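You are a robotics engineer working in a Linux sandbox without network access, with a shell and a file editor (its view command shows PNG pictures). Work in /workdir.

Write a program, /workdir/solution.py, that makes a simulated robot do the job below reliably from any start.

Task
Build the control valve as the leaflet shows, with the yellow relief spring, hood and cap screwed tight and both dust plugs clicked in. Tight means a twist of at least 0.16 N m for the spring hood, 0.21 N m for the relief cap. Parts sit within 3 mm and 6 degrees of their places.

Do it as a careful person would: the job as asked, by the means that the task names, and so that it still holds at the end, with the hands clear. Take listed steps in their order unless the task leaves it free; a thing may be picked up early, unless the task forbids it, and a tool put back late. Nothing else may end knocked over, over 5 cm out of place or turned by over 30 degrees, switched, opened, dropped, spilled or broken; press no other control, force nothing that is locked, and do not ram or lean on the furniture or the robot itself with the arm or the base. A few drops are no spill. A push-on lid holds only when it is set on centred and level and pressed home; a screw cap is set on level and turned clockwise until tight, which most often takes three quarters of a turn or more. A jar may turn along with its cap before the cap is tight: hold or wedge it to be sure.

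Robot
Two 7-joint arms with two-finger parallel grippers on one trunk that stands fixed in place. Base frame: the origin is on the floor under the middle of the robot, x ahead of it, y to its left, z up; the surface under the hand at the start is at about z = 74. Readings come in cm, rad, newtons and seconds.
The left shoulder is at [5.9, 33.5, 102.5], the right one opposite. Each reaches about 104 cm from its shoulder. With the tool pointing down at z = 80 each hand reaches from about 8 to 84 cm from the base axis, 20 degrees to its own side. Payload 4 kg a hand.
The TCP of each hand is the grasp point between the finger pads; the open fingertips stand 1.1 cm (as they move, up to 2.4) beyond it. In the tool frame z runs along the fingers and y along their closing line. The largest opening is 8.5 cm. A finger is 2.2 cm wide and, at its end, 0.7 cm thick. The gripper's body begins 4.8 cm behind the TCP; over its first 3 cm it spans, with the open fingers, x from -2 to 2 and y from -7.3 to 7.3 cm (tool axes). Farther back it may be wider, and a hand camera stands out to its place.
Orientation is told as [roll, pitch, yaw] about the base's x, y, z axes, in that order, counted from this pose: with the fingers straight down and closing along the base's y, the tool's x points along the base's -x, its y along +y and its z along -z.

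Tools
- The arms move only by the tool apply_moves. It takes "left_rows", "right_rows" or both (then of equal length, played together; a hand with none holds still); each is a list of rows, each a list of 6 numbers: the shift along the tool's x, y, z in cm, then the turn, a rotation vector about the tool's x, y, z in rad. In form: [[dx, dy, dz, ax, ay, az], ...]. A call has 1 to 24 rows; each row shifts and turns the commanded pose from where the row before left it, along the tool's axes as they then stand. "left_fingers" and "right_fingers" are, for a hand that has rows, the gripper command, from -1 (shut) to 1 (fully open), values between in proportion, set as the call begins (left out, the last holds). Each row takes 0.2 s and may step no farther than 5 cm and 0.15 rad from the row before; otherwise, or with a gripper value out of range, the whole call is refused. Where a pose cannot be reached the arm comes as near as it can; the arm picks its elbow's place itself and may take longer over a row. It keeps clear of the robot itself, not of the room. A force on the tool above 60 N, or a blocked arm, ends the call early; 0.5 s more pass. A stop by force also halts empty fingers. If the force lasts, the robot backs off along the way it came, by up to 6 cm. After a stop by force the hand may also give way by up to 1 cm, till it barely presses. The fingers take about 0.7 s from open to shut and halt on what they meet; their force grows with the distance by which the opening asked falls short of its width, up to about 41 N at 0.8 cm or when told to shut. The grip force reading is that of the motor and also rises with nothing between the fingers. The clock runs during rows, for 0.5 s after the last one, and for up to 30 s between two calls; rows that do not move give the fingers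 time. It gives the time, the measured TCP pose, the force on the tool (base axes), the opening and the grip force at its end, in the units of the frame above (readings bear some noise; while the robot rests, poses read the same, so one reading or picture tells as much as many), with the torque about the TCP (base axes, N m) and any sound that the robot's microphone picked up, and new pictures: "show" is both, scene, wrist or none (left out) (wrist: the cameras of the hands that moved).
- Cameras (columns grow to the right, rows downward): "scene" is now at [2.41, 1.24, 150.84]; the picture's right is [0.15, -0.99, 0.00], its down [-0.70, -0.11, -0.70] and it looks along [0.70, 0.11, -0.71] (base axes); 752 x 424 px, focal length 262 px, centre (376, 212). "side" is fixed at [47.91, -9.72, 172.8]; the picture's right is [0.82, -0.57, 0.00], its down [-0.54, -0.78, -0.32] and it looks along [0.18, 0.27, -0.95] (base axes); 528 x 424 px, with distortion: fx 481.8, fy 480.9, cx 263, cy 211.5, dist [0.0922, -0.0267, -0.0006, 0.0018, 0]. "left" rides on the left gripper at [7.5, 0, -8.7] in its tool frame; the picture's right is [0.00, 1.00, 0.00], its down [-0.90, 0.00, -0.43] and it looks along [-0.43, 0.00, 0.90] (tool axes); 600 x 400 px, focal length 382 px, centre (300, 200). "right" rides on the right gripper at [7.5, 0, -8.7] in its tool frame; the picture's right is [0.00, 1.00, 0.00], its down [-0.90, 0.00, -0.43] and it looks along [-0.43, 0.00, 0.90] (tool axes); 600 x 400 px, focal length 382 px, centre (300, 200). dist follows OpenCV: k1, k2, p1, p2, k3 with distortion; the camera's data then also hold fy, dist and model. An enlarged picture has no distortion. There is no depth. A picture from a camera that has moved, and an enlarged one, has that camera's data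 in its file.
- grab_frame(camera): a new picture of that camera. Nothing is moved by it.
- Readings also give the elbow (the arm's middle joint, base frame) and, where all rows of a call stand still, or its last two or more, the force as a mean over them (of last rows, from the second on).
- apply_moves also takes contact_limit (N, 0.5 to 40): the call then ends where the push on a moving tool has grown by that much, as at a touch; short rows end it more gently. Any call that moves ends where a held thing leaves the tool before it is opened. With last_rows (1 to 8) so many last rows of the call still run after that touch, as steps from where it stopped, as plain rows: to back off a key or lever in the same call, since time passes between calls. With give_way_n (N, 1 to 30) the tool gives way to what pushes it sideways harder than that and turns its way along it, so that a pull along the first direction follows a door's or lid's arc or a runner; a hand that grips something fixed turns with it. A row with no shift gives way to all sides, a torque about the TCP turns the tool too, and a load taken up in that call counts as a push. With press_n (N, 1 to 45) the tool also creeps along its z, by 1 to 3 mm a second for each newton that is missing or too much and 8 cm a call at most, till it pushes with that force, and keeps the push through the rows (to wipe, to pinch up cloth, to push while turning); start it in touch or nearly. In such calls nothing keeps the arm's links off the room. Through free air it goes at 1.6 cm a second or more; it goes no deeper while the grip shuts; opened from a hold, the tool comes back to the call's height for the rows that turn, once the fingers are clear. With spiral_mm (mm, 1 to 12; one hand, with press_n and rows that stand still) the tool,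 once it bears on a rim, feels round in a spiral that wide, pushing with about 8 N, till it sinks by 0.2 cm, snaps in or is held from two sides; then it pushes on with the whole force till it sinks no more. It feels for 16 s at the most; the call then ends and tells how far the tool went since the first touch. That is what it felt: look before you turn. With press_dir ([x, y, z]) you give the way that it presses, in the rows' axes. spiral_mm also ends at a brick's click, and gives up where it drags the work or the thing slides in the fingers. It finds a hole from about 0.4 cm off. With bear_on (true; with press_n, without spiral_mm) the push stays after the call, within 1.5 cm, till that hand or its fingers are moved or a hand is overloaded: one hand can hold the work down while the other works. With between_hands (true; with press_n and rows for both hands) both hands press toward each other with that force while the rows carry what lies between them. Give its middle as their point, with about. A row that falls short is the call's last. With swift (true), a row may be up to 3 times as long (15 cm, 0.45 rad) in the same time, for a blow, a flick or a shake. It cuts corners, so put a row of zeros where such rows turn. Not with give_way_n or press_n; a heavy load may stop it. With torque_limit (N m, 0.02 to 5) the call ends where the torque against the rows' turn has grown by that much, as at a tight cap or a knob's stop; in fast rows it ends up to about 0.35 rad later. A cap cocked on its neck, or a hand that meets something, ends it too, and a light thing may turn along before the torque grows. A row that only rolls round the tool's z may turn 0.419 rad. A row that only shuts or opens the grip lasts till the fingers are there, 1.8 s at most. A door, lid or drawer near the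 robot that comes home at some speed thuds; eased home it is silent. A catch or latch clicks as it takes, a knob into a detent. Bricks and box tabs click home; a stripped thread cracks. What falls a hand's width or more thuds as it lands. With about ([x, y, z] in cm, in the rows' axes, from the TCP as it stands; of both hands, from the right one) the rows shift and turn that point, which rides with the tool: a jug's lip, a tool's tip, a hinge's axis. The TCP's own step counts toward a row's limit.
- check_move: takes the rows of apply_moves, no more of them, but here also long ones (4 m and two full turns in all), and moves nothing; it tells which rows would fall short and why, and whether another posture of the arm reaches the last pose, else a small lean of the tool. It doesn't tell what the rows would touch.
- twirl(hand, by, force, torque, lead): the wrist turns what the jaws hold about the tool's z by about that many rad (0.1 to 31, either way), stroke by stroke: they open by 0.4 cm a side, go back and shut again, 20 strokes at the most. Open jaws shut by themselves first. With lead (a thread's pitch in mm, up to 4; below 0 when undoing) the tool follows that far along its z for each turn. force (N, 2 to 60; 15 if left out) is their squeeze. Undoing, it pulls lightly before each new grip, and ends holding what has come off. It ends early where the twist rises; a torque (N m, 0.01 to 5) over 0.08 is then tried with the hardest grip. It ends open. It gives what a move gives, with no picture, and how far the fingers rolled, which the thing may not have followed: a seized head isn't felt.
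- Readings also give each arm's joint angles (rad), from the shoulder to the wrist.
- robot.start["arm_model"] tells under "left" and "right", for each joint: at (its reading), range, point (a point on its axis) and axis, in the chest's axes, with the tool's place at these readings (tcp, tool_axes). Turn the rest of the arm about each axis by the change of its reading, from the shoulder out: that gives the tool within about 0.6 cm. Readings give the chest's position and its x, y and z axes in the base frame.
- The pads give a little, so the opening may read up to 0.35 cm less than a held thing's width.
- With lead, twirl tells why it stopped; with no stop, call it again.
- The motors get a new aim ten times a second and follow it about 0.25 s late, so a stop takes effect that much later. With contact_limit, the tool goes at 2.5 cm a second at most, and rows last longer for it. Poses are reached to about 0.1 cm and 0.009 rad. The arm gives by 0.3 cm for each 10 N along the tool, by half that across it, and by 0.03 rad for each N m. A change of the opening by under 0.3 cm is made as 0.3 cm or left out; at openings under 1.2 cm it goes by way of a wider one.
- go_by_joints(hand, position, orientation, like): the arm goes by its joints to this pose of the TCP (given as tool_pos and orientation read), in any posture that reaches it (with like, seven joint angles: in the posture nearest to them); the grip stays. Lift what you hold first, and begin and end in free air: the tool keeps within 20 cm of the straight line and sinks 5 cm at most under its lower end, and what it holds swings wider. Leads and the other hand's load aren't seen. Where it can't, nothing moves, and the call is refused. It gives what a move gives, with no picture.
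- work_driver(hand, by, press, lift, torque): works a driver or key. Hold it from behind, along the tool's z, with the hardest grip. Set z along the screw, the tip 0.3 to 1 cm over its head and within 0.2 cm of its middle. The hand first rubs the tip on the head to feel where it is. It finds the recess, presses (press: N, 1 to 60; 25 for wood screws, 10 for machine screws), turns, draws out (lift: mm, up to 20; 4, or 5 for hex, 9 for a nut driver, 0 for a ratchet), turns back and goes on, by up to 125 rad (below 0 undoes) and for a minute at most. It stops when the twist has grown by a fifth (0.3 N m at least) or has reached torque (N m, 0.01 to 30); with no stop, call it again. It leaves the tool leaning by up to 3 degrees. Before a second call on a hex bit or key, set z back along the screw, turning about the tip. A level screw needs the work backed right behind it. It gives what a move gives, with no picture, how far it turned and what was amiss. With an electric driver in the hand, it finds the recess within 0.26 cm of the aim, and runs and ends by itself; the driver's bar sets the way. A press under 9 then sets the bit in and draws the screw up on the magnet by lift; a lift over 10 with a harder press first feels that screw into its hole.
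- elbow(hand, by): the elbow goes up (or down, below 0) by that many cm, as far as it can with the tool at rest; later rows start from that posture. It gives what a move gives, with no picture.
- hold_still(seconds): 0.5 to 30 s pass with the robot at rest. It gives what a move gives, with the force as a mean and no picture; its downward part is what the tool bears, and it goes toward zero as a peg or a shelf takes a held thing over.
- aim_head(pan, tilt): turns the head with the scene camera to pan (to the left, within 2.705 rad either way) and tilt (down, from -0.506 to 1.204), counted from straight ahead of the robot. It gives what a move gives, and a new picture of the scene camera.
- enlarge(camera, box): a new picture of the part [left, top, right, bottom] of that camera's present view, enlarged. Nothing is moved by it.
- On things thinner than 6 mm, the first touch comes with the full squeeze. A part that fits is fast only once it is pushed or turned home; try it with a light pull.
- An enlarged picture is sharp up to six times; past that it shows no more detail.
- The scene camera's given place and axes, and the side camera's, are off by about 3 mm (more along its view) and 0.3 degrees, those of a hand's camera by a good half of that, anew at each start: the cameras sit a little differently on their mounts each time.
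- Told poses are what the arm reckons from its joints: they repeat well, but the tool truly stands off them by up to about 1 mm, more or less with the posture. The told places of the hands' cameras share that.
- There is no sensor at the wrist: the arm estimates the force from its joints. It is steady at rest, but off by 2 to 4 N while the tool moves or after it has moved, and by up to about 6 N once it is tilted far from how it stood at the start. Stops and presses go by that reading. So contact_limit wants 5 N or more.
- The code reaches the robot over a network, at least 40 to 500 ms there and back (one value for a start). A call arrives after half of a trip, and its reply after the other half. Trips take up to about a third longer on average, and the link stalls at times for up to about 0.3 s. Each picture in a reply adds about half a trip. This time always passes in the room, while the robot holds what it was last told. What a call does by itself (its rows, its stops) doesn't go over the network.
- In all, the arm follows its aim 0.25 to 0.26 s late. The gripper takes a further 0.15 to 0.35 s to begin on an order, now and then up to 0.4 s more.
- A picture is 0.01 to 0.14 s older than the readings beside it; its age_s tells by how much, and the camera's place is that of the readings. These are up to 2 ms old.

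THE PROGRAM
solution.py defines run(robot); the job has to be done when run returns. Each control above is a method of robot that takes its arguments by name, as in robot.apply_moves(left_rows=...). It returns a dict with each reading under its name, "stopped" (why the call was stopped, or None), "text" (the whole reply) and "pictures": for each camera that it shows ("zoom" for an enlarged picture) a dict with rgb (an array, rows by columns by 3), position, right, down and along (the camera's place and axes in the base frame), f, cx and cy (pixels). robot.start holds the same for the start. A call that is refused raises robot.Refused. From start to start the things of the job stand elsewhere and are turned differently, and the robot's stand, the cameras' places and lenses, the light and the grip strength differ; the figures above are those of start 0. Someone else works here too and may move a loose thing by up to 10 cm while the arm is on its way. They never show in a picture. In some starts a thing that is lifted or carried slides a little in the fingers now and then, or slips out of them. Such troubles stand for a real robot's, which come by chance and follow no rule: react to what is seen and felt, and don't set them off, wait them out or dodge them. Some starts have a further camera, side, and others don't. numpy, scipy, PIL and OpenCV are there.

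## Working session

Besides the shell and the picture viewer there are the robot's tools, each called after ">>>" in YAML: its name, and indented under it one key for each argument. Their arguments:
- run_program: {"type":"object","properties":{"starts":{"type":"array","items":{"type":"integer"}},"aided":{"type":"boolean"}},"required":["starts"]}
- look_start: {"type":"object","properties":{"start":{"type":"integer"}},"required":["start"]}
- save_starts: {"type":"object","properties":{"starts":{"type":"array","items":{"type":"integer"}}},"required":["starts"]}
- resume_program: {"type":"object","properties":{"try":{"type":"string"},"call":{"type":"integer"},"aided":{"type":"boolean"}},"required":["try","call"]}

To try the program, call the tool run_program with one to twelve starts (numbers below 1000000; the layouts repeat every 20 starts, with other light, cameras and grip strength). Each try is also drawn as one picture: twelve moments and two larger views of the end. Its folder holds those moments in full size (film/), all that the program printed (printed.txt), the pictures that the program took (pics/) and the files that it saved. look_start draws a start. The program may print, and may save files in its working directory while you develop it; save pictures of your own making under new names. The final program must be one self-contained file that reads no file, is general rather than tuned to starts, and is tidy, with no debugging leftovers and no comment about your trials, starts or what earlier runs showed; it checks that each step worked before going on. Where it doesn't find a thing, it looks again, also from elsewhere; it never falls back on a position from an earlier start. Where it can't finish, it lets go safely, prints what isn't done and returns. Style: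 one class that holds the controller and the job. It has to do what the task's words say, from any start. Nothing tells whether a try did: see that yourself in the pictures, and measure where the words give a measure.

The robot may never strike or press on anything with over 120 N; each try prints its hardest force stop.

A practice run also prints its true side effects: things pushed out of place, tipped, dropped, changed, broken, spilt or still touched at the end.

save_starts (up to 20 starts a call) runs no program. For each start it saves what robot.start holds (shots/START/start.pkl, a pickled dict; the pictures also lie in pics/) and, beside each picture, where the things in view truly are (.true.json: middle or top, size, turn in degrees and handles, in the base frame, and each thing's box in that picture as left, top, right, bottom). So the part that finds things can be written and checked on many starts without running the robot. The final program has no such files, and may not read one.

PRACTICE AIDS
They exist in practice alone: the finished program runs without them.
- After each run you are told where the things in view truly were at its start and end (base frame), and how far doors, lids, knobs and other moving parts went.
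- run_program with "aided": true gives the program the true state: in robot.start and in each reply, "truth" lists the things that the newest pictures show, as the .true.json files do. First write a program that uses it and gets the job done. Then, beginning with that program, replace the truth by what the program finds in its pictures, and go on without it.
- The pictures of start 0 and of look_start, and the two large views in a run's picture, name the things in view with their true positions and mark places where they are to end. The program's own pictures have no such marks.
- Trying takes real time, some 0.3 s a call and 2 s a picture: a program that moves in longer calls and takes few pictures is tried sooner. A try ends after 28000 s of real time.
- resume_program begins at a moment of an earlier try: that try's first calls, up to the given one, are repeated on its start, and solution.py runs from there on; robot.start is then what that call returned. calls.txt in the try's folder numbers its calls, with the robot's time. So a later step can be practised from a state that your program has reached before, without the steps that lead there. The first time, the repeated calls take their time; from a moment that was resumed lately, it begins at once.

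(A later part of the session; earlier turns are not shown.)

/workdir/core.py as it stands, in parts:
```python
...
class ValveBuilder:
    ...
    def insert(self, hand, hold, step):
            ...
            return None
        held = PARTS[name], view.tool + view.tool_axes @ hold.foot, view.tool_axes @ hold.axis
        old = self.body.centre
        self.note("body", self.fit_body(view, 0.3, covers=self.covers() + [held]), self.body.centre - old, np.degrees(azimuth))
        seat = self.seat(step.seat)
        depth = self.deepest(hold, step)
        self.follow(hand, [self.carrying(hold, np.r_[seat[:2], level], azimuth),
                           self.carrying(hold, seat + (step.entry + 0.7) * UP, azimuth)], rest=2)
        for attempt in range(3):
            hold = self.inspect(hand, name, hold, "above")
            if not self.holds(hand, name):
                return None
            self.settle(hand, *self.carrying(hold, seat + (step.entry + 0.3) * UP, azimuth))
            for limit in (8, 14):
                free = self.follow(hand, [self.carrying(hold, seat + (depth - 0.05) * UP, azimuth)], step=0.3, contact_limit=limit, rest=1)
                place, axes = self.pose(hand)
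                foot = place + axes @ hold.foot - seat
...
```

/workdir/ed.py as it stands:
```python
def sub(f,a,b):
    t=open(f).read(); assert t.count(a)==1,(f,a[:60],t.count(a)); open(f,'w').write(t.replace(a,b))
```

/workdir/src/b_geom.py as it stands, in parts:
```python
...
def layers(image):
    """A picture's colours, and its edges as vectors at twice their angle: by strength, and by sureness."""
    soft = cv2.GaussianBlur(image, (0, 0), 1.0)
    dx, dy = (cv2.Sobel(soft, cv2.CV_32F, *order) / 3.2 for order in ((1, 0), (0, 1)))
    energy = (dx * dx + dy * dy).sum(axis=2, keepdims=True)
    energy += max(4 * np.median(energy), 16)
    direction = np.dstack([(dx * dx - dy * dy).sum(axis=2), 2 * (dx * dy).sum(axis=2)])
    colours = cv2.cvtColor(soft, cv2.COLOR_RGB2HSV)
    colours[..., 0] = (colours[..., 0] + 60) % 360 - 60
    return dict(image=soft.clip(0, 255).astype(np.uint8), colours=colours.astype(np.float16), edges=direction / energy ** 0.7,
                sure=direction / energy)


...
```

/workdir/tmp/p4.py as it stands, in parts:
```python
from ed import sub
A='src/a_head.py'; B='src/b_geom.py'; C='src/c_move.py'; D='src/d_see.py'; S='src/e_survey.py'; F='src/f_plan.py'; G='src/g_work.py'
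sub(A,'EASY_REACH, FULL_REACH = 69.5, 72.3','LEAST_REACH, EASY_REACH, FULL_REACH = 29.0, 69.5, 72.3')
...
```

```bash
cd /workdir && cat src/e_survey.py src/f_plan.py
```

```text
    # ------------------------------------------------------------------ finding the parts

    def bearers(self):
        """The blocks that a part can rest on."""
        if self.body is None:
            return []
        centre, azimuth = self.body.centre, self.body.azimuth
        return [block(centre, azimuth, BODY_HALF, centre[2]),
                block(centre, azimuth, PLATE_HALF, self.table + PLATE_TOP)] + self.boards

    def on_ground(self, points):
        """Points brought to the height of what lies under them."""
        blocks = np.array(self.bearers())
        heights = np.where(beside(points, blocks) < 0, blocks[:, 6], self.table).max(axis=1)
        return np.column_stack([points[:, :2], heights])

    def grid(self, height):
        """Points all over the working area, at a height over the table."""
        x, y = np.meshgrid(np.arange(-36, 30, CELL), np.arange(-72, 72, CELL), indexing="ij")
        return np.dstack([x, y, np.full_like(x, height - BODY_TOP)]) + self.body.centre

    def areas(self, views, masks, height, share, least):
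        """The areas at a height, of at least some cm2, that a share of the views' masks agree on."""
        grid = self.grid(height)
        points = grid.reshape(-1, 3)
        votes, voters = np.zeros((2, len(points)))
        for view, mask in zip(views, masks):
            clear = self.visible(view, points, 0.6)
            votes[clear] += sample(mask, project(view, points[clear]))
            voters += clear
        agreed = (votes > share * voters) & (beside(points, self.bearers()).min(axis=1) > 0.5)
        agreed = cv2.morphologyEx(agreed.reshape(grid.shape[:2]).astype(np.uint8), cv2.MORPH_OPEN, np.ones((2, 2)))
        return [grid[patch[:, 1], patch[:, 0]] for patch in patches(agreed, least / CELL ** 2)]

    def find_boards(self, views):
        self.boards = []
        areas = self.areas(views, [coloured(view, "wood") for view in views], BOARD_TOP, 0.6, 100)
        self.boards = [block(*rectangle(area), BOARD_HALF, self.table + BOARD_TOP) for area in areas]

    def find_leaflet(self, views):
        """The leaflet leans back from its lower edge, and is kept clear of as a flight of steps."""
        masks = [cv2.morphologyEx(coloured(view, "grey"), cv2.MORPH_CLOSE, np.ones((9, 9))) for view in views]
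        areas = [area for area in self.areas(views, masks, 0, 0.7, 6) if area[:, 0].max() > self.body.centre[0] + 17]
        self.leaflet = []
        if not areas:
            return
        corners = cv2.approxPolyDP(cv2.convexHull(np.vstack(areas)[:, :2].astype(np.float32)), 0.6, True)[:, 0]
        start, end = max(zip(corners, np.roll(corners, -1, axis=0)), key=lambda edge: edge[0][1] - edge[1][1])
        azimuth = np.arctan2(end[0] - start[0], start[1] - end[1])
        for height in np.arange(0, LEAFLET_TOP, 2.0):
            centre = (start + end) / 2 + (LEAFLET_LEAN * height + 10) * heading(azimuth)[:2]
            self.leaflet.append(block(centre, azimuth, (10, np.linalg.norm(end - start) / 2), self.table + height + 2))

    def scan(self, views, masks, name, tilt, rise):
        """Tries a part wherever the views' masks show its colour.  Returns the likeliest places as (score, part)."""
        form = PARTS[name]
        spots = self.on_ground(self.grid(0).reshape(-1, 3))
        taken = self.leaflet[:1] + [bounds(item) for item in self.others()]
        spots = spots[beside(spots, taken).min(axis=1) > 0.3]
        model = resting(name, np.zeros(3), 0.0, tilt, rise)
        hints = [sample(cv2.dilate(mask, np.ones((1 + int(25 * form.radius),) * 2)),
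                        project(view, spots + model.middle)) for view, mask in zip(views, masks)]
        hinted = np.any(hints, axis=0)
        spots, hints = spots[hinted], np.array(hints)[:, hinted]
        ends = model.middle[2] + np.array([-0.3, 0.5]) * form.height * abs(np.cos(tilt))
        weights = np.array([self.visible(view, spots + max(ends[0], 0) * UP, form.radius)
                            & self.visible(view, spots + ends[1] * UP, form.radius) for view in views])
        likely = (weights * hints).sum(axis=0) > 0.6 * weights.sum(axis=0)
        spots, weights = spots[likely], weights[:, likely]
        azimuths = turns(form, tilt, min(1 / form.height, 0.25))
        tiles = np.unique(spots[:, :2] // 4, axis=0, return_inverse=True)[1].ravel()
        found = []
        for tile in np.unique(tiles):
            here, seen = spots[tiles == tile], weights[:, tiles == tile]
            scores = np.zeros((len(azimuths), len(here)))
            middle = here.mean(axis=0)
            for score, azimuth in zip(scores, azimuths):
                item = resting(name, middle, azimuth, tilt, rise)
                for view, mask, clear in zip(views, masks, seen):
                    if clear.any():
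                        points, tangents = outline(item, view.eye)
                        above = points[:, 2] > middle[2] - 0.01
                        doubled = crossings(view, points[above], tangents[above])[2]
                        offsets = here[clear, None] - middle
                        edged = (sample(view.sure, project(view, points[above] + offsets)) * doubled).sum(axis=2)
                        score[clear] += edged.mean(axis=1) * colour_fit(view, mask, item, offsets)
            scores /= seen.sum(axis=0) + 0.4
            turned, cell = np.unravel_index(scores.argmax(), scores.shape)
            found.append((scores.max(), resting(name, here[cell], azimuths[turned], tilt, rise)))
        return found

    def nearer_hand(self, item):
        return self.working if self.working and abs(item.middle[1]) < 12 else HANDS[int(item.middle[1] < 0)]

    def examine(self, item):
        """Looks at a place from three sides and tries a part there in all its poses.  Returns (likeness, part)."""
        hand, form, covers, views = self.nearer_hand(item), item.form, self.others(item), []
        for choice in range(3):
            self.face(hand, item, choice)
            views.append(self.look(hand, item, margin=2.5))
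        spot, reach = self.on_ground(item.middle[None])[0], max(1.2, form.height / 4)
        guesses = [resting(item.name, spot, item.azimuth + azimuth, tilt, rise)
                   for tilt, rise in form.stances for azimuth in turns(form, tilt, 0.55)]
        found = best_first(self.fit_resting(views, guess, covers, reach) for guess in guesses)
        if found[0][0] < SURE:
            cocked = [displaced(item, 0, 0.5 * heading(azimuth)) for azimuth in STROKE * np.arange(6)]
            for guess in [item] + [guess for _, guess in found[:2]] + cocked * (not lies(item.tilt)):
                likeness, guess = self.fit_resting(views, guess, covers, 1.0, free=True)
                found.append((likeness - 0.1, guess))
        return best_first(found)[0]

    def confirm(self, item):
        """Corrects the place of a loose part by a close look, or by several if in doubt.  Whether it is there."""
        if not item.doubted:
            hand = self.nearer_hand(item)
            self.face(hand, item)
            if self.refit(self.look(hand, item), item, 0.8) > SURE:
                return True
        likeness, found = self.examine(item)
        vars(item).update(vars(found), doubted=item.doubted)
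        return likeness > SEEN

    def recognise(self, name, candidates, known):
        """The true part among the likeliest places for it, or None; once parts are known, new places are examined."""
        examined = []
        for score, item in best_first(candidates):
            if score < FAINT or len(examined) == 6 or any(likeness > SURE for likeness, _ in examined):
                break
            for old in known:
                if old.name == name and np.linalg.norm(old.middle - item.middle) < 0.6:
                    return old
            if score > PLAIN and not known:
                return item
            if all(np.linalg.norm(other.middle - item.middle) > 1.5 for _, other in examined):
                examined.append(self.examine(item))
        return next((item for likeness, item in best_first(examined) if likeness > SEEN), None)

    def find(self, views, name, known, fallen=False):
        """Adds a part to the loose ones if it is found.  A fallen one may rest in any way, or hang on its seat."""
        stances, step = PARTS[name].stances, STEPS[len(self.fitted)]
        masks = [coloured(view, PARTS[name].colour) * (view.changes if fallen else 1) for view in views]
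        candidates = [(3 * FAINT, self.in_place(step, step.guided))] * (fallen and step.name == name)
        for some in [stances] if fallen else [stances[:1], stances[1:]]:
            candidates += [(score * (1.0 if stance == stances[0] else 0.8), item)
                           for stance in some for score, item in self.scan(views, masks, name, *stance)]
            item = self.recognise(name, candidates, known)
            if item:
                self.loose.append(item)
                return True
            candidates = []
        return False

    def overview(self, hand, ahead, aside, height):
        """A view from above, cut down to what a survey needs, and with what has changed since the first survey."""
        x, y, _ = self.body.centre
        view = self.look_down(hand, x + ahead, y + SIDE[hand] * aside, height, 0.25 * (ahead > 5))
        first = self.first_views.get((hand, ahead, aside))
        return altered(view, edges=None, sure=cv2.GaussianBlur(view.sure, (0, 0), 1.2),
                       changes=changes(view, first, self.table) if first else 1)

    def survey(self, fallen=None):
        """Finds the boards, the leaflet and all loose parts, of which one may have fallen."""
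        wanted = sorted([step.name for step in STEPS[len(self.fitted):]] + [SPARE], key=list(PARTS).index)
        if fallen:
            wanted.remove(fallen)
        views, known = [], []
        for asides, aheads, height in ROUNDS:
            for hand in sorted(HANDS, key=lambda other: other != self.working):
                self.fingers(hand, 0)
                for row, aside in enumerate(asides):
                    for ahead in aheads[::-1] if row % 2 else aheads:
                        views.append(self.overview(hand, ahead, aside, height))
                        if not fallen:
                            self.first_views[hand, ahead, aside] = altered(views[-1], colours=None, sure=None)
            known, self.loose = self.loose + known, []
            self.find_boards(views)
            self.find_leaflet(views)
            found = [self.find(views, name, known) for name in wanted]
            if (not fallen or self.find(views, fallen, known, True)) and all(found):
                break
        self.pegs = self.pegs or [post(item.foot, item.form.hollow, self.table + BOARD_TOP + PEG_HEIGHT)
                                  for item in self.loose if item.name.endswith(("spring", "washer"))]

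    def neighbours_stand(self, view, item):
        """Whether the parts round one are still where they were, as far as a view shows them."""
        near = [other for other in self.loose if 0 < np.linalg.norm(other.middle - item.middle) < 14]
        return all(self.refit(view, other, 0.3) > SEEN / 2 for other in near
                   if self.visible(view, marrow(other), 0.5, self.others(other)).mean() > 0.7)

    def forget(self, item):
        self.loose = [other for other in self.loose if other is not item]

    def locate(self, name):
        """A loose part of some name, made sure of by a fresh look; None if it can't be found."""
        for attempt in range(4):
            if attempt:
                self.survey(name)
            item = min((item for item in self.loose if item.name == name), key=lambda item: item.tilt, default=None)
            if item and not self.confirm(item):
                self.forget(item)
            elif item and (attempt or self.neighbours_stand(self.look(self.working), item)):
                return item
        return None

    # ------------------------------------------------------------------ planning

    def bearing(self, hand, point):
        return np.arctan2(*(point - self.shoulder[hand])[1::-1])

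    def obstacles(self, hand, but=None):
        """All that a hand has to keep off but for one part: table, other hand, the body's unions and what stands."""
        centre, azimuth = self.body.centre, self.body.azimuth
        blocks = [post(centre, 200, self.table), post(self.home(HANDS[hand == "left"])[0], 12, 200),
                  block(centre, azimuth, (1.4, PLATE_HALF[1]), self.table + 3.2)]
        blocks += [post(self.seat(name) - 3.2 * heading(azimuth), 1.5, self.table + 5.5) for name in NECKS]
        blocks += [bounds(item) for item in self.others(but)]
        return np.array(blocks + self.bearers() + self.leaflet + self.pegs)

    def awkwardness(self, hand, hold, item, obstacles, level):
        """The cost of having the hand at a part, and of going straight up from there to a level."""
        place, axes = carrying(hold, item)
        twist = attitude(axes)[0] - self.bearing(hand, item.foot)
        least, stretch = sorted(self.stretch(hand, np.r_[place[:2], z], axes) for z in (place[2], level))
        if least < LEAST_REACH or stretch > FULL_REACH or abs(twist) > MOST_TWIST:
            return np.inf
        rooms = clearances(place + hand_points(hold.width + GAP) @ axes.T, obstacles)
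        if rooms.min(initial=1) < 0.05:
            return np.inf
        return 3 * ((1.6 - rooms).clip(0) ** 2).sum() + 0.4 * max(stretch - EASY_REACH, 0) ** 2 + 0.5 * twist ** 2

    def deepest(self, hold, step):
        """How low a held part can be brought before the fingertips would meet the body or its neck."""
        neck = NECKS.get(step.seat)
        floor = neck.height if neck and hold.width < 2 * neck.radius else 0.0
        return max(step.rest, floor + 0.15 - lowest_corner(*carrying(hold, thing(step.name, 0 * UP)), hold.width))

    def way_in(self, hand, hold, step, obstacles):
        """The best way to have a held part in its seat, as (cost, part); a screw is then half way through a stroke."""
        if not LEANS[0] - 0.15 < hold.pitch < LEANS[-1] + 0.15:
            return np.inf, None
        depth, level = self.deepest(hold, step), self.travel_height(hold)
        goals = [self.in_place(step, depth, azimuth) for azimuth in AZIMUTHS]
        costs = np.array([self.awkwardness(hand, hold, goal, obstacles, level) for goal in goals])
        half = round(STROKE / 2 / (AZIMUTHS[1] - AZIMUTHS[0])) if step.kind == "screw" else 0
        costs = np.lib.stride_tricks.sliding_window_view(costs, 2 * half + 1).max(axis=1)
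        return costs.min() + 6 * (hold.pitch - 0.3) ** 2, goals[costs.argmin() + half]

    def way_out(self, hand, hold, obstacles):
        """The best way to have a held part on free table, upright or else its top toward the robot: (cost, part)."""
        level = self.travel_height(hold)
        spots = self.body.centre + [[x, y, -BODY_TOP] for x in (-15, -21) for y in (0, -7, 7, -14, 14)]
        spot = spots[beside(spots, obstacles[1:]).min(axis=1).clip(max=10).argmax()]
        tilts = [0.0] + [side * tilt for tilt in PARTS[hold.name].tilts[:1] for side in (1, -1)]
        options = [(np.inf, None)]
        for tilt in tilts if hold.tilt is None else [hold.tilt]:
            lean = wrapped(hold.pitch - tilt)
            for azimuth in AZIMUTHS[::2] if ODD_LEANS[0] - 0.1 < lean < ODD_LEANS[-1] + 0.1 else ():
                goal = resting(hold.name, spot, azimuth, tilt)
                place, axes = carrying(hold, goal)
                short = max(self.table + 0.1 - (place + hand_points(hold.width) @ axes.T)[:, 2].min(), 0)
                cost = self.awkwardness(hand, hold, moved(goal, short * UP), obstacles, level)
                options.append((cost + 20 * short + lies(tilt) * (60 + 10 * goal.axes[0, 2]), goal))
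        return min(options, key=lambda option: option[0])

    def takes(self, hand, item, lean, holds, obstacles):
        """For either end of a part, the best of some holds with a lean, as (cost, aspect, hold)."""
        ground, best = self.on_ground(item.middle[None])[0, 2], {}
        for aspect in aspects(item):
            for hold in holds(aspect, ground, lean):
                place, axes = carrying(hold, aspect)
                cost = self.awkwardness(hand, hold, aspect, obstacles, self.travel_height(hold))
                cost += 30 * sum(np.linalg.norm(place - tried) < 1.5 and np.linalg.norm(turn_between(axes, way)) < 0.3
                                 for tried, way in self.missed) + 3 * abs(np.sin(2 * hold.skew))
                if cost < best.get(round(aspect.tilt, 1), (np.inf,))[0]:
                    best[round(aspect.tilt, 1)] = cost, aspect, hold
        return best.values()

    def plan(self, item, step=None):
        """The best way to take a part and bring it to its step's seat, or without a step to free table."""
        best = Record(cost=np.inf)
        for holds, penalty in [(neat_holds, 0)] if step else [(neat_holds, 0), (rough_holds, 20)]:
            for hand in HANDS if best.cost > penalty else ():
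                obstacles = self.obstacles(hand, item)
                for lean in LEANS if step else ODD_LEANS:
                    for cost, aspect, hold in self.takes(hand, item, lean, holds, obstacles):
                        more, goal = (self.way_in(hand, hold, step, obstacles) if step
                                      else self.way_out(hand, hold, obstacles))
                        cost += more + penalty + (0 if step else 3 * (lean - 0.3) ** 2)
                        if cost < best.cost:
                            best = Record(cost=cost, hand=hand, item=item, hold=hold, aspect=aspect, goal=goal)
        return best if best.cost < np.inf else None
```

```bash
cd /workdir && cat src/g_work.py dev.py exp/drop.py
```

```text
    # ------------------------------------------------------------------ taking and putting

    def holds(self, hand):
        """Whether the fingers still have their part."""
        if self.hold:
            least = self.hold.width - 0.3 if self.hold.tilt is None else 0.3
            self.hold = self.hold if least < self.opening(hand) < self.hold.width + 0.6 else None
        return self.hold is not None

    def let_go(self, hand):
        self.fingers(hand, self.opening(hand) + GAP)
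        self.aim[hand], self.hold = self.pose(hand), None

    def approach(self, plan):
        """Brings the open fingers round a part, after a last look.  The part as they have it, or None."""
        hand, item, hold, aspect = plan.hand, plan.item, plan.hold, plan.aspect
        place, axes = carrying(hold, aspect)
        over = (top_of(item) + 1.5 - lowest_corner(place, axes, hold.width)) * UP
        self.fingers(hand, hold.width + GAP)
        if not self.travel(hand, place + over, axes):
            return None
        if attitude(axes)[1] > 0:
            if self.refit(self.look(hand, item), item, 0.8) < SEEN and not item.doubted:
                return None
            aspect = min(aspects(item), key=lambda other: abs(wrapped(other.azimuth - aspect.azimuth))
                         + abs(other.tilt - aspect.tilt))
            place, axes = carrying(hold, aspect)
        self.follow(hand, [(place + over, axes)])
        if not any(self.follow(hand, [(place + 0.4 * UP, axes)], step=0.4, contact_limit=limit) for limit in (8, 8)):
            return None
        self.settle(hand, place + 0.2 * hold.grounded * UP, axes, 0.08)
        if hold.grounded:
            self.shift(hand, -0.7 * UP, step=0.08, contact_limit=5)
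        return aspect

    def pick(self, plan):
        """Takes a part as planned and lifts it off its place.  Whether that worked."""
        hand, aspect = plan.hand, self.approach(plan)
        plan.item.doubted = True
        if aspect:
            self.fingers(hand, 0)
            place, axes = self.pose(hand)
            x, _, z = axes.T @ (aspect.foot - place)
            self.hold = altered(plan.hold, foot=np.array([x, plan.hold.foot[1], z]))
            if self.holds(hand) and self.shift(hand, 2.2 * UP, step=0.5, contact_limit=25) and self.holds(hand):
                self.forget(plan.item)
                return True
            self.let_go(hand)
        self.missed.append(carrying(plan.hold, plan.aspect))
        return False

    def check_hold(self, hand):
        """Looks whether the held part has slid in the fingers.  Whether it is still there."""
        if self.holds(hand) and self.hold.name in SLIDE_SEEN_FROM and self.hold.tilt is None:
            before = carried(self.hold, *self.pose(hand))
            view = self.look(hand, before)
            likeness, hold = self.fit_held(view, self.hold, 0.6)
            if likeness < SURE:
                farther, slipped = self.fit_held(view, self.hold, 1.8)
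                likeness, hold = best_first([(likeness, hold), (farther - 0.1, slipped)])[0]
            slid = np.linalg.norm(carried(hold, *self.pose(hand)).foot - before.foot)
            if likeness > SEEN and slid > SLIDE_SEEN_FROM[hold.name]:
                self.hold = hold
        return self.holds(hand)

    def set_down(self, hand):
        """Puts the held part on free table.  Whether it got there."""
        goal = self.way_out(hand, self.hold, self.obstacles(hand))[1]
        if goal:
            self.travel(hand, *carrying(self.hold, moved(goal, 2.5 * UP)))
            if self.check_hold(hand):
                place, axes = carrying(self.hold, goal)
                self.follow(hand, [(place + 1.2 * UP, axes)])
                self.follow(hand, [(place - 0.6 * UP, axes)], step=0.1, contact_limit=5)
                self.loose.append(altered(goal, doubted=True))
        arrived = bool(goal and self.hold)
        self.let_go(hand)
        return arrived

    def set_out(self, item):
        """Brings a part to free table, where it is easy to take; if it is hemmed in, a neighbour instead."""
        for other in sorted(self.loose, key=lambda other: np.linalg.norm(other.middle - item.middle)):
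            near = np.linalg.norm(other.middle - item.middle) < 7 + item.form.height / 2
            plan = near and other.name != SPARE and self.plan(other)
            if plan:
                if self.pick(plan) and not self.set_down(plan.hand):
                    self.loose.append(other)
                return

    # ------------------------------------------------------------------ fitting

    def height_held(self, hand, step):
        return (carried(self.hold, *self.pose(hand)).foot - self.seat(step.seat))[2]

    def held_over(self, hand, step, height):
        """Whether the hand still has its part, with the foot higher than some height over the body."""
        return self.holds(hand) and self.height_held(hand, step) > height

    def lower(self, hand, step, goal):
        """Lowers the held part into its seat, feeling for the way in where needed.  Whether the seat guides it."""
        depth = self.deepest(self.hold, step)
        place, axes = carrying(self.hold, goal)
        self.settle(hand, place + (step.entry + 0.4) * UP, axes)
        for _ in range(2):
            if self.held_over(hand, step, depth + 0.5):
                self.follow(hand, [(place + (depth - 0.05) * UP, axes)], step=0.3, contact_limit=8, rest=1)
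        if step.kind == "click" and self.holds(hand):
            self.press(hand, 12, rows=10, give_way_n=2)
        if self.held_over(hand, step, step.home if step.kind == "screw" else step.guided):
            self.press(hand, 10, spiral_mm=4)
        if not self.holds(hand):
            return False
        off = carried(self.hold, *self.pose(hand)).foot - self.seat(step.seat)
        return off[2] < step.guided and np.hypot(*off[:2]) < 0.9

    def insert(self, hand, step, azimuth):
        """Brings the held part to its seat and puts it in, screwed tight if it has a thread.  Whether it stays."""
        place, axes = carrying(self.hold, moved(self.in_place(step, 0.0, azimuth), -3.5 * heading(azimuth)))
        self.travel(hand, np.r_[place[:2], self.travel_height(self.hold)], axes)
        if not self.holds(hand):
            return False
        view = self.look(hand)
        self.fit_body(view, 0.3, covers=[carried(self.hold, view.tool, view.tool_axes)])
        self.travel(hand, *carrying(self.hold, self.in_place(step, step.entry + 1.0, azimuth)))
        for offset in (0.0, 0.3, -0.3):
            if not self.check_hold(hand):
                return False
            goal = moved(self.in_place(step, 0.0, azimuth), offset * heading(azimuth))
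            if self.lower(hand, step, goal) and (step.kind != "screw" or self.screw(hand, step)):
                return True
            if self.holds(hand):
                self.shift(hand, (step.entry + 1.0 - self.height_held(hand, step)) * UP, step=0.5, rest=2)
            if self.holds(hand) and self.height_held(hand, step) < step.entry:
                return True
        return False

    def wind(self, hand, step, middle, by, pressing=False):
        """Turns what sits on a neck clockwise by about an angle, in strokes about an azimuth.

        Returns how far it went, and whether it stalled.
        """
        seat, sense, gone, stalls, free = self.seat(step.seat), np.sign(by), 0.0, 0, True
        while abs(gone) < abs(by) and stalls < 2:
            start, end = attitude(self.pose(hand)[1])[0], middle - sense * STROKE / 2
            again = start + sense * STROKE * (sense * (start - end) < 0.2)
            if again != start or not free:
                self.fingers(hand, self.hold.width + GAP)
                self.aim[hand] = self.pose(hand)
                self.follow(hand, [carrying(self.hold, self.in_place(step, step.rest - LEAD * gone, azimuth))
                                   for azimuth in np.linspace(start, again, 5)[1:]], swing=0.14, rest=1)
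                self.fingers(hand, 0)
            place, axes = self.aim[hand]
            poses = [(seat + turn(-angle * UP) @ (place - seat) - LEAD * angle * UP, turn(-angle * UP) @ axes)
                     for angle in np.linspace(0, again - end, 25)[1:]]
            push = dict(press_n=5, press_dir=(axes.T @ -UP).tolist()) if pressing else {}
            free = self.follow(hand, poses, torque_limit=TIGHT, **push)
            went = again - attitude(self.pose(hand)[1])[0]
            gone, stalls = gone + went, stalls + 1 if abs(went) < 0.08 else 0
            if not self.holds(hand):
                break
        return gone, stalls == 2

    def screw(self, hand, step):
        """Screws the held part tight.  False if it misses the thread, or jams and has been undone again."""
        middle = attitude(self.pose(hand)[1])[0]
        gone, stalled = self.wind(hand, step, middle, 2.5, pressing=True)
        if not stalled and self.holds(hand):
            self.shift(hand, 2.0 * UP, step=0.15, contact_limit=8)
            if not self.holds(hand) or self.held_over(hand, step, step.rest + 0.8):
                return False
            more, stalled = self.wind(hand, step, middle, 1.3 * (step.rest - step.home) / LEAD)
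            gone += more
        if stalled and gone > 0.6 * (step.rest - step.home) / LEAD:
            return True
        if self.holds(hand):
            self.wind(hand, step, middle, -gone - 1.0)
        return False

    def click(self, hand, step):
        """Presses the held plug in, and then home with the shut fingertips, as these bear more than the grip."""
        self.press(hand, 28, rows=14, give_way_n=2)
        self.let_go(hand)
        self.shift(hand, 3.0 * UP)
        self.fingers(hand, 0)
        axes = self.aim[hand][1]
        place = self.seat(step.seat) + (step.rest + PARTS[step.name].height) * UP - axes @ [-1.0, 0, fingertip(0)]
        self.follow(hand, [(place + 2.0 * UP, axes), (place + 0.4 * UP, axes)], rest=1)
        self.press(hand, 45, rows=16, give_way_n=2)

    def sighted(self, hand, step):
        """The part that was fitted last as it truly stands on its seat, or None if it isn't seen there."""
        body, last = self.body, self.fitted[-1]
        for choice in range(3):
            self.face(hand, last, choice)
            view = self.look(hand, last, self.in_place(step, step.entry), margin=1.5)
            self.fit_body(view, 0.3)
            covers, across, found = self.others(last), view.axes[:, 0], []
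            for height in np.arange(step.home, step.entry + 0.4, 0.4):
                item = self.in_place(step, height, last.azimuth)
                edges = self.shown(view, outline(item, view.eye), covers)
                shift = match([(view, edges)], [0.3 * UP, 0.1 * across], [], item.middle)[0]
                likeness = self.likeness(view, moved(item, shift), covers)
                found.append((likeness + 0.1 * (height + shift[2] < step.home + TOO_HIGH), height + shift[2]))
            self.body = body
            likeness, height = max(found)
            if likeness > SEEN:
                return self.in_place(step, height, last.azimuth)
        return None

    def fit(self, plan, step):
        """Puts the held part in its place and looks whether it sits there."""
        hand = plan.hand
        inserted = self.insert(hand, step, plan.goal.azimuth)
        if not inserted and self.holds(hand):
            self.loose += [] if self.set_down(hand) else [plan.item]
            return False
        if inserted and step.kind == "click":
            self.click(hand, step)
        else:
            self.let_go(hand)
        self.fitted.append(self.in_place(step, step.home, attitude(self.aim[hand][1])[0]))
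        item = self.sighted(hand, step)
        if item and (item.foot - self.fitted[-1].foot)[2] < TOO_HIGH:
            return True
        self.fitted.pop()
        self.loose.append(item or plan.item)
        return False

    # ------------------------------------------------------------------ the job

    def prepare(self):
        """Sets up the arms and their cameras, and finds the work."""
        for hand in HANDS:
            self.take_posture(hand)
            if not self.calibrate(hand):
                self.shift(hand, -6.0 * UP, rest=2)
                self.calibrate(hand)
        if not self.find_body():
            return False
        self.survey()
        return True

    def make_way(self):
        """Sets out the parts beside the body that the growing valve would keep the hands from."""
        for index, step in enumerate(STEPS):
            self.fitted = [self.in_place(earlier, earlier.home) for earlier in STEPS[:index]]
            plans = [self.plan(item, step) for item in self.loose
                     if item.name == step.name and item.foot[2] < self.table + PLATE_TOP + 0.2 and step.name != "spool"]
            self.fitted = []
            if not all(plan and plan.cost < 12 for plan in plans):
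                item = self.locate(step.name)
                if item:
                    self.set_out(item)

    def build(self, step):
        """Does one of the leaflet's steps, trying anew after a mishap."""
        for _ in range(12):
            item = self.locate(step.name)
            if item is None:
                break
            plan = item.tilt < 0.1 and self.plan(item, step)
            if not plan:
                self.set_out(item)
            elif self.pick(plan) and self.fit(plan, step):
                return True
        return False

    def run(self):
        try:
            if self.prepare():
                self.make_way()
                for step in STEPS:
                    if not self.build(step):
                        break
        except self.robot.Refused as refusal:
            print("The robot refused a move:", refusal)
        if self.hold:
            self.set_down(self.working)
        self.park()
        left = [step.name for step in STEPS[len(self.fitted):]]
        print("Not fitted: " + ", ".join(left) if left else "The valve is built.")


def run(robot):
    ValveBuilder(robot).run()


import pickle,time,traceback,resource
TRUE={'spool':'valve spool','collar':'spring collar','centring spring':'centring spring','hood':'spring hood','poppet':'relief poppet','yellow spring':'yellow relief spring','green spring':'green relief spring','washer':'copper washer','cap':'relief cap','red plug':'red dust plug','blue plug':'blue dust plug'}
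def fmt(x):
    if isinstance(x,np.ndarray): return str(np.round(x,2).tolist()).replace(' ','')
    if isinstance(x,(float,np.floating)): return f'{x:.2f}'
    if isinstance(x,Record) and hasattr(x,'middle'): return f'<{x.name} {fmt(x.foot)} a{np.degrees(x.azimuth):.0f} t{np.degrees(x.tilt):.0f}>'
    if isinstance(x,(tuple,list)): return '('+' '.join(map(fmt,x))+')'
    return str(x)
class Tap:
    def __init__(t,robot,dev): t.r=robot; t.d=dev; t.start=robot.start; t.Refused=robot.Refused; t.n=0
    def __getattr__(t,name):
        def f(**k):
            r=getattr(t.r,name)(**k); t.n+=1; t.d.take(r)
            if r.get('pictures'): t.pic=next(iter(r['pictures'].values()))['rgb']
            extra=[l for l in r['text'].split('\n') if l.startswith(('heard','tool went')) or 'out of reach' in l]
            st=r.get('stopped') or ''
            if st or extra: t.d.say('    !',st.replace('; the commanded pose is now the measured one','')[:90],*extra,t=r.get('t'))
            return r
        return f
class Dev(ValveBuilder):
    def __init__(s,robot,path=None):
        s.n=0; s.truth={}; s.logf=open('log.txt','w'); s.t0=time.process_time(); s.lastv=None; s.step=None
        if path: s.first_views={}; s.robot=Tap(robot,s); s.readings=pickle.load(open(path,'rb')).pop('rd',{}); s.readings.update(robot.start); s.__dict__.update(pickle.load(open(path,'rb')))
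        else: super().__init__(Tap(robot,s)); s.take(robot.start)
    def checkpoint(s,tag):
        pickle.dump({'rd':{k:v for k,v in s.readings.items() if k not in('pictures','truth')}}|{k:v for k,v in s.__dict__.items() if k not in('robot','logf','readings','n','t0','lastv','ex','first_views')},open(f'cp_{tag}.pkl','wb'))
    def say(s,*a,t=None):
        s.logf.write(f"[{t or s.readings['t']:.0f}] "+' '.join(map(fmt,a))+'\n'); s.logf.flush()
    def take(s,r):
        T=r.get('truth') or []
        if isinstance(T,dict): T=T.get('things',[])
        for t in T:
            old=s.truth.setdefault(t['name'],[]); c=np.array(t['centre'])
            if t['name']=='spring collar':
                near=sorted(old,key=lambda o:np.linalg.norm(o['centre']-c))
                if len(old)<2 and (not near or np.linalg.norm(near[0]['centre']-c)>1): old.append(t); continue
                if np.linalg.norm(near[0]['centre']-c)>1: old.append(t); del old[:-6]
                else: near[0].update(t)
                continue
            if old and np.linalg.norm(old[0]['centre']-c)>.45 and not(s.step and TRUE[s.step.name]==t['name'] and (s.hold or s.fitted and s.fitted[-1].name==s.step.name)):
                s.say('  TRUTH MOVED',t['name'],np.array(old[0]['centre']),'->',c,'tilt',t['tilt'])
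            old[:]=[t]
    def err(s,item):
        ts=s.truth.get(TRUE[item.name])
        if not ts: return ''
        t=min(ts,key=lambda t:np.linalg.norm(t['centre']-item.middle))
        return f"E{fmt(turn(-attitude(s.aim[s.working or 'left'][1])[0]*UP)@(t['centre']-item.middle))} t{t['tilt']:.0f}"
    def look(s,*a,**k):
        v=super().look(*a,**k); v.raw=s.robot.pic; v.gain=s.lens[a[0]].gain; s.n+=1; v.n=s.n; s.lastv=v; return v
    def draw(s,v,item=None,edges=None):
        if not hasattr(v,'im'): v.im=np.ascontiguousarray(v.image.clip(0,255).astype('u1')[...,::-1])
        if item is not None: edges=s.shown(v,outline(item,v.eye),s.others(item) if item.name!=getattr(s.hold,'name','') and any(i is item for i in s.loose) else s.necks())
        if len(edges[0]):
            for u,w in project(v,edges[0]): cv2.circle(v.im,(int(round(u)),int(round(w))),0,(0,255,0) if item else (255,0,255),-1)
        cv2.imwrite(f'v{v.n:03d}.jpg',v.im,[cv2.IMWRITE_JPEG_QUALITY,93])
    def take_posture(s,h):
        s.say('POSTURE',h,np.array(s.readings[h+'_joint angles'])); super().take_posture(h)
    def calibrate(s,h):
        r=super().calibrate(h); s.say('calib',h,r,s.lens[h].shift,s.lens[h].gain); return r
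    def fit_body(s,v,*a,**k):
        b=s.body.centre; r=super().fit_body(v,*a,**k); s.say('   body',f'v{v.n}',r,s.body.centre-b,s.body.centre); s.draw(v,edges=s.body_edges(v,[])); return r
    def refit(s,v,item,reach):
        f=item.foot; r=super().refit(v,item,reach); s.draw(v,item)
        if reach>.3 or r<.45: s.say('   rest' if reach>.3 else '   neigh',f'v{v.n}',item,r,item.foot-f,s.err(item))
        return r
    def fit_resting(s,views,*a,**k):
        r=super().fit_resting(views,*a,**k)
        if len(views)>1: s.ex=views; s.riv.append((r[0],r[1].tilt,bool(k)))
        return r
    def examine(s,item):
        t=time.process_time(); s.riv=[]; q,f=super().examine(item); V=s.ex
        for v in V: s.draw(v,f)
        ts=s.truth.get(TRUE[item.name]) or []
        pickle.dump(dict(item=item,truth=[dict(x) for x in ts],found=f,q=q,covers=s.others(item),state={k:getattr(s,k) for k in('body','table','boards','leaflet','loose','fitted')},
            views=[{k:x for k,x in vars(v).items() if k not in('image','colours','edges','sure','im')} for v in V]),open(f'ex{V[0].n:03d}.pkl','wb'))
        R={}
        for x,tl,fr in s.riv: k='F' if fr else f'{np.degrees(tl):.0f}'; R[k]=max(R.get(k,0),x)
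        s.say('   exam',f'v{V[0].n}',f,q,s.err(f),' '.join(f'{k}:{x:.2f}' for k,x in R.items()),f'{time.process_time()-t:.0f}s'); s.ex=None; return q,f
    def overview(s,*a):
        v=super().overview(*a); v.raw=None; s.lastv=None; return v
    def fit_held(s,v,hold,reach):
        q,h=super().fit_held(v,hold,reach); a,b=carried(hold,v.tool,v.tool_axes),carried(h,v.tool,v.tool_axes); s.draw(v,b)
        s.say('   held',f'v{v.n}',hold.name,q,turn(-a.azimuth*UP)@(b.foot-a.foot),np.degrees(b.tilt-a.tilt),'model',s.err(a),'fit',s.err(b)); return q,h
    def find(s,views,name,known,fallen=False):
        t=time.process_time(); s.best=[]; r=super().find(views,name,known,fallen)
        s.say('  find',name,r and s.loose[-1],r and s.err(s.loose[-1]),s.best,f'{time.process_time()-t:.0f}s'); return r
    def scan(s,*a):
        r=super().scan(*a); s.best.append(sorted([x[0] for x in r])[::-1][:2]); return r
    def survey(s,fallen=None):
        s.say('SURVEY',fallen); super().survey(fallen); s.say('  boards',[np.array(b[:3]) for b in s.boards],'leaflet',s.leaflet and np.array(s.leaflet[0][:5]))
    def pick(s,p):
        s.say(' pick',p.item,p.hand,'cost',p.cost,'pitch',p.hold.pitch,'w',p.hold.width,f'ROUGH{np.degrees(p.hold.skew):.0f}'*(p.hold.tilt is not None),'from',p.aspect,'to',p.goal); r=super().pick(p); s.say(' picked',r,s.opening(p.hand),np.array(s.readings[p.hand+'_joint angles'])); return r
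    def lower(s,h,step,goal):
        r=super().lower(h,step,goal); s.say(' lowered',step.name,r,s.hold and carried(s.hold,*s.pose(h)).foot-s.seat(step.seat),s.force(h)); return r
    def press(s,h,force,**k):
        a=s.pose(h)[0]; super().press(h,force,**k); s.say('   press',force,s.pose(h)[0]-a,'tip',lowest_corner(*s.pose(h),s.opening(h))-s.body.centre[2])
    def wind(s,h,step,middle,by,**k):
        r=super().wind(h,step,middle,by,**k); s.say(' wind',step.name,by,np.degrees(r[0]),r[1],s.force(h)); return r
    def set_down(s,h):
        s.say(' SET DOWN',s.hold.name); return super().set_down(h)
    def sighted(s,h,step):
        s.q=[]; r=super().sighted(h,step); s.draw(s.lastv,r or s.fitted[-1])
        s.say(' sighted',f'v{s.n}',step.name,r and (r.foot-s.fitted[-1].foot)[2],'q',max(s.q),s.err(s.fitted[-1])); return r
    def likeness(s,*a):
        q=super().likeness(*a); s.q=getattr(s,'q',[])[-60:]+[q]; return q
    def build(s,step):
        s.step=step; s.checkpoint(len(s.fitted)); s.say('== STEP',len(s.fitted),step.name,'call',s.robot.n,f'cpu {time.process_time()-s.t0:.0f}'); r=super().build(step)
        if not r: s.say('FAILED',step.name)
        return r
    def run(s):
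        try: super().run()
        except Exception: s.say('CRASH',traceback.format_exc()); raise
        s.say('END',len(s.fitted),'MB',resource.getrusage(0).ru_maxrss//1024,'cpu',time.process_time())
def run(robot): Dev(robot).run()
class X(Dev):
    """Each part is let fall once on its way; threads are skipped."""
    def insert(s,h,step,az):
        if step in s.todo:
            s.todo=[x for x in s.todo if x is not step]
            here,now=s.aim[h]; level=s.travel_height(s.hold)
            place,axes=carrying(s.hold,s.in_place(step,0.,az)); u=s.rng.uniform(*SPAN)
            if u<0: a=(here+(level-here[2])*(1+2*u)*UP,now); way=3*UP
            else:
                w=min(u,1); a=(np.r_[(here+w*(place-here))[:2],level],leaning(*(np.array(attitude(now))*(1-w)+w*np.array(attitude(axes))))); way=unit((place-here)*[1,1,0])*5
                s.follow(h,[(np.r_[here[:2],level],now)])
            if u>1:
                s.follow(h,[a]); off=np.r_[s.rng.normal(size=2)*.3,0]; a=(a[0]+(place+(step.entry+1.2)*UP-a[0])*min((u-1)*3,1)+off,axes); way=-.4*UP
            s.follow(h,[a]); name=s.hold.name
            s.shift(h,way,step=np.linalg.norm(way)/s.rng.integers(2,6),**{h+'_fingers':float(2*(PARTS[name].width+1.2)/8.5-1)}); s.hold=None
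            s.call('hold_still',seconds=3); s.robot.grab_frame(camera='scene')
            s.say('DROP',name,u,[(t['centre'],t['tilt']) for t in s.truth[TRUE[name]][-1:]]); s.dropped=True
            return False
        return super().insert(h,step,az)
    def screw(s,h,step): return True
    def sighted(s,h,step):
        if step.kind=='screw' and s.lastlow: return s.fitted[-1]
        return super().sighted(h,step)
    def lower(s,*a): s.lastlow=super().lower(*a); return s.lastlow
    def pick(s,*a): s.lastlow=False; return super().pick(*a)
    def survey(s,fallen=None):
        s.surveys+=1
        if s.surveys>4: raise TimeoutError
        super().survey(fallen)
    def run(s):
        s.rng=np.random.default_rng(int(1e3*abs(s.readings['left_tool_pos'][0]))+SEED); s.todo=[x for x in STEPS if x.name in WHICH]; s.surveys=0
        s.prepare(); s.make_way(); bad=0
        for k,step in enumerate(STEPS):
            ok=False; s.surveys=0; t=s.readings['t']
            try: ok=s.build(step)
            except TimeoutError: pass
            except Exception: s.say('CRASH',traceback.format_exc()); s.hold and s.let_go(s.working)
            s.say('RESULT',step.name,ok,s.readings['t']-t)
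            if not ok: break
        s.park(); s.say('END MB',resource.getrusage(0).ru_maxrss//1024,'cpu',time.process_time())
SEED=2; WHICH=list(PARTS); SPAN=(-.3,1.45)
def run(robot): X(robot).run()
```

```bash
cd /workdir && cat > tmp/e6.py <<'EOF'
from ed import sub
sub('src/b_geom.py','''    return dict(image=soft.clip(0, 255).astype(np.uint8), colours=colours.astype(np.float16), edges=direction / energy ** 0.7,
                sure=direction / energy)''','''    return dict(image=soft.clip(0, 255).astype(np.uint8), colours=colours.astype(np.float16),
                edges=direction / energy ** 0.7, sure=direction / energy)''')
sub('src/e_survey.py','for attempt in range(4):','for attempt in range(3):')
EOF
PYTHONPATH=. python3 tmp/e6.py; ./mk.sh dev; cp -r src tmp/src_028
```

```text
1577 solution.py
```

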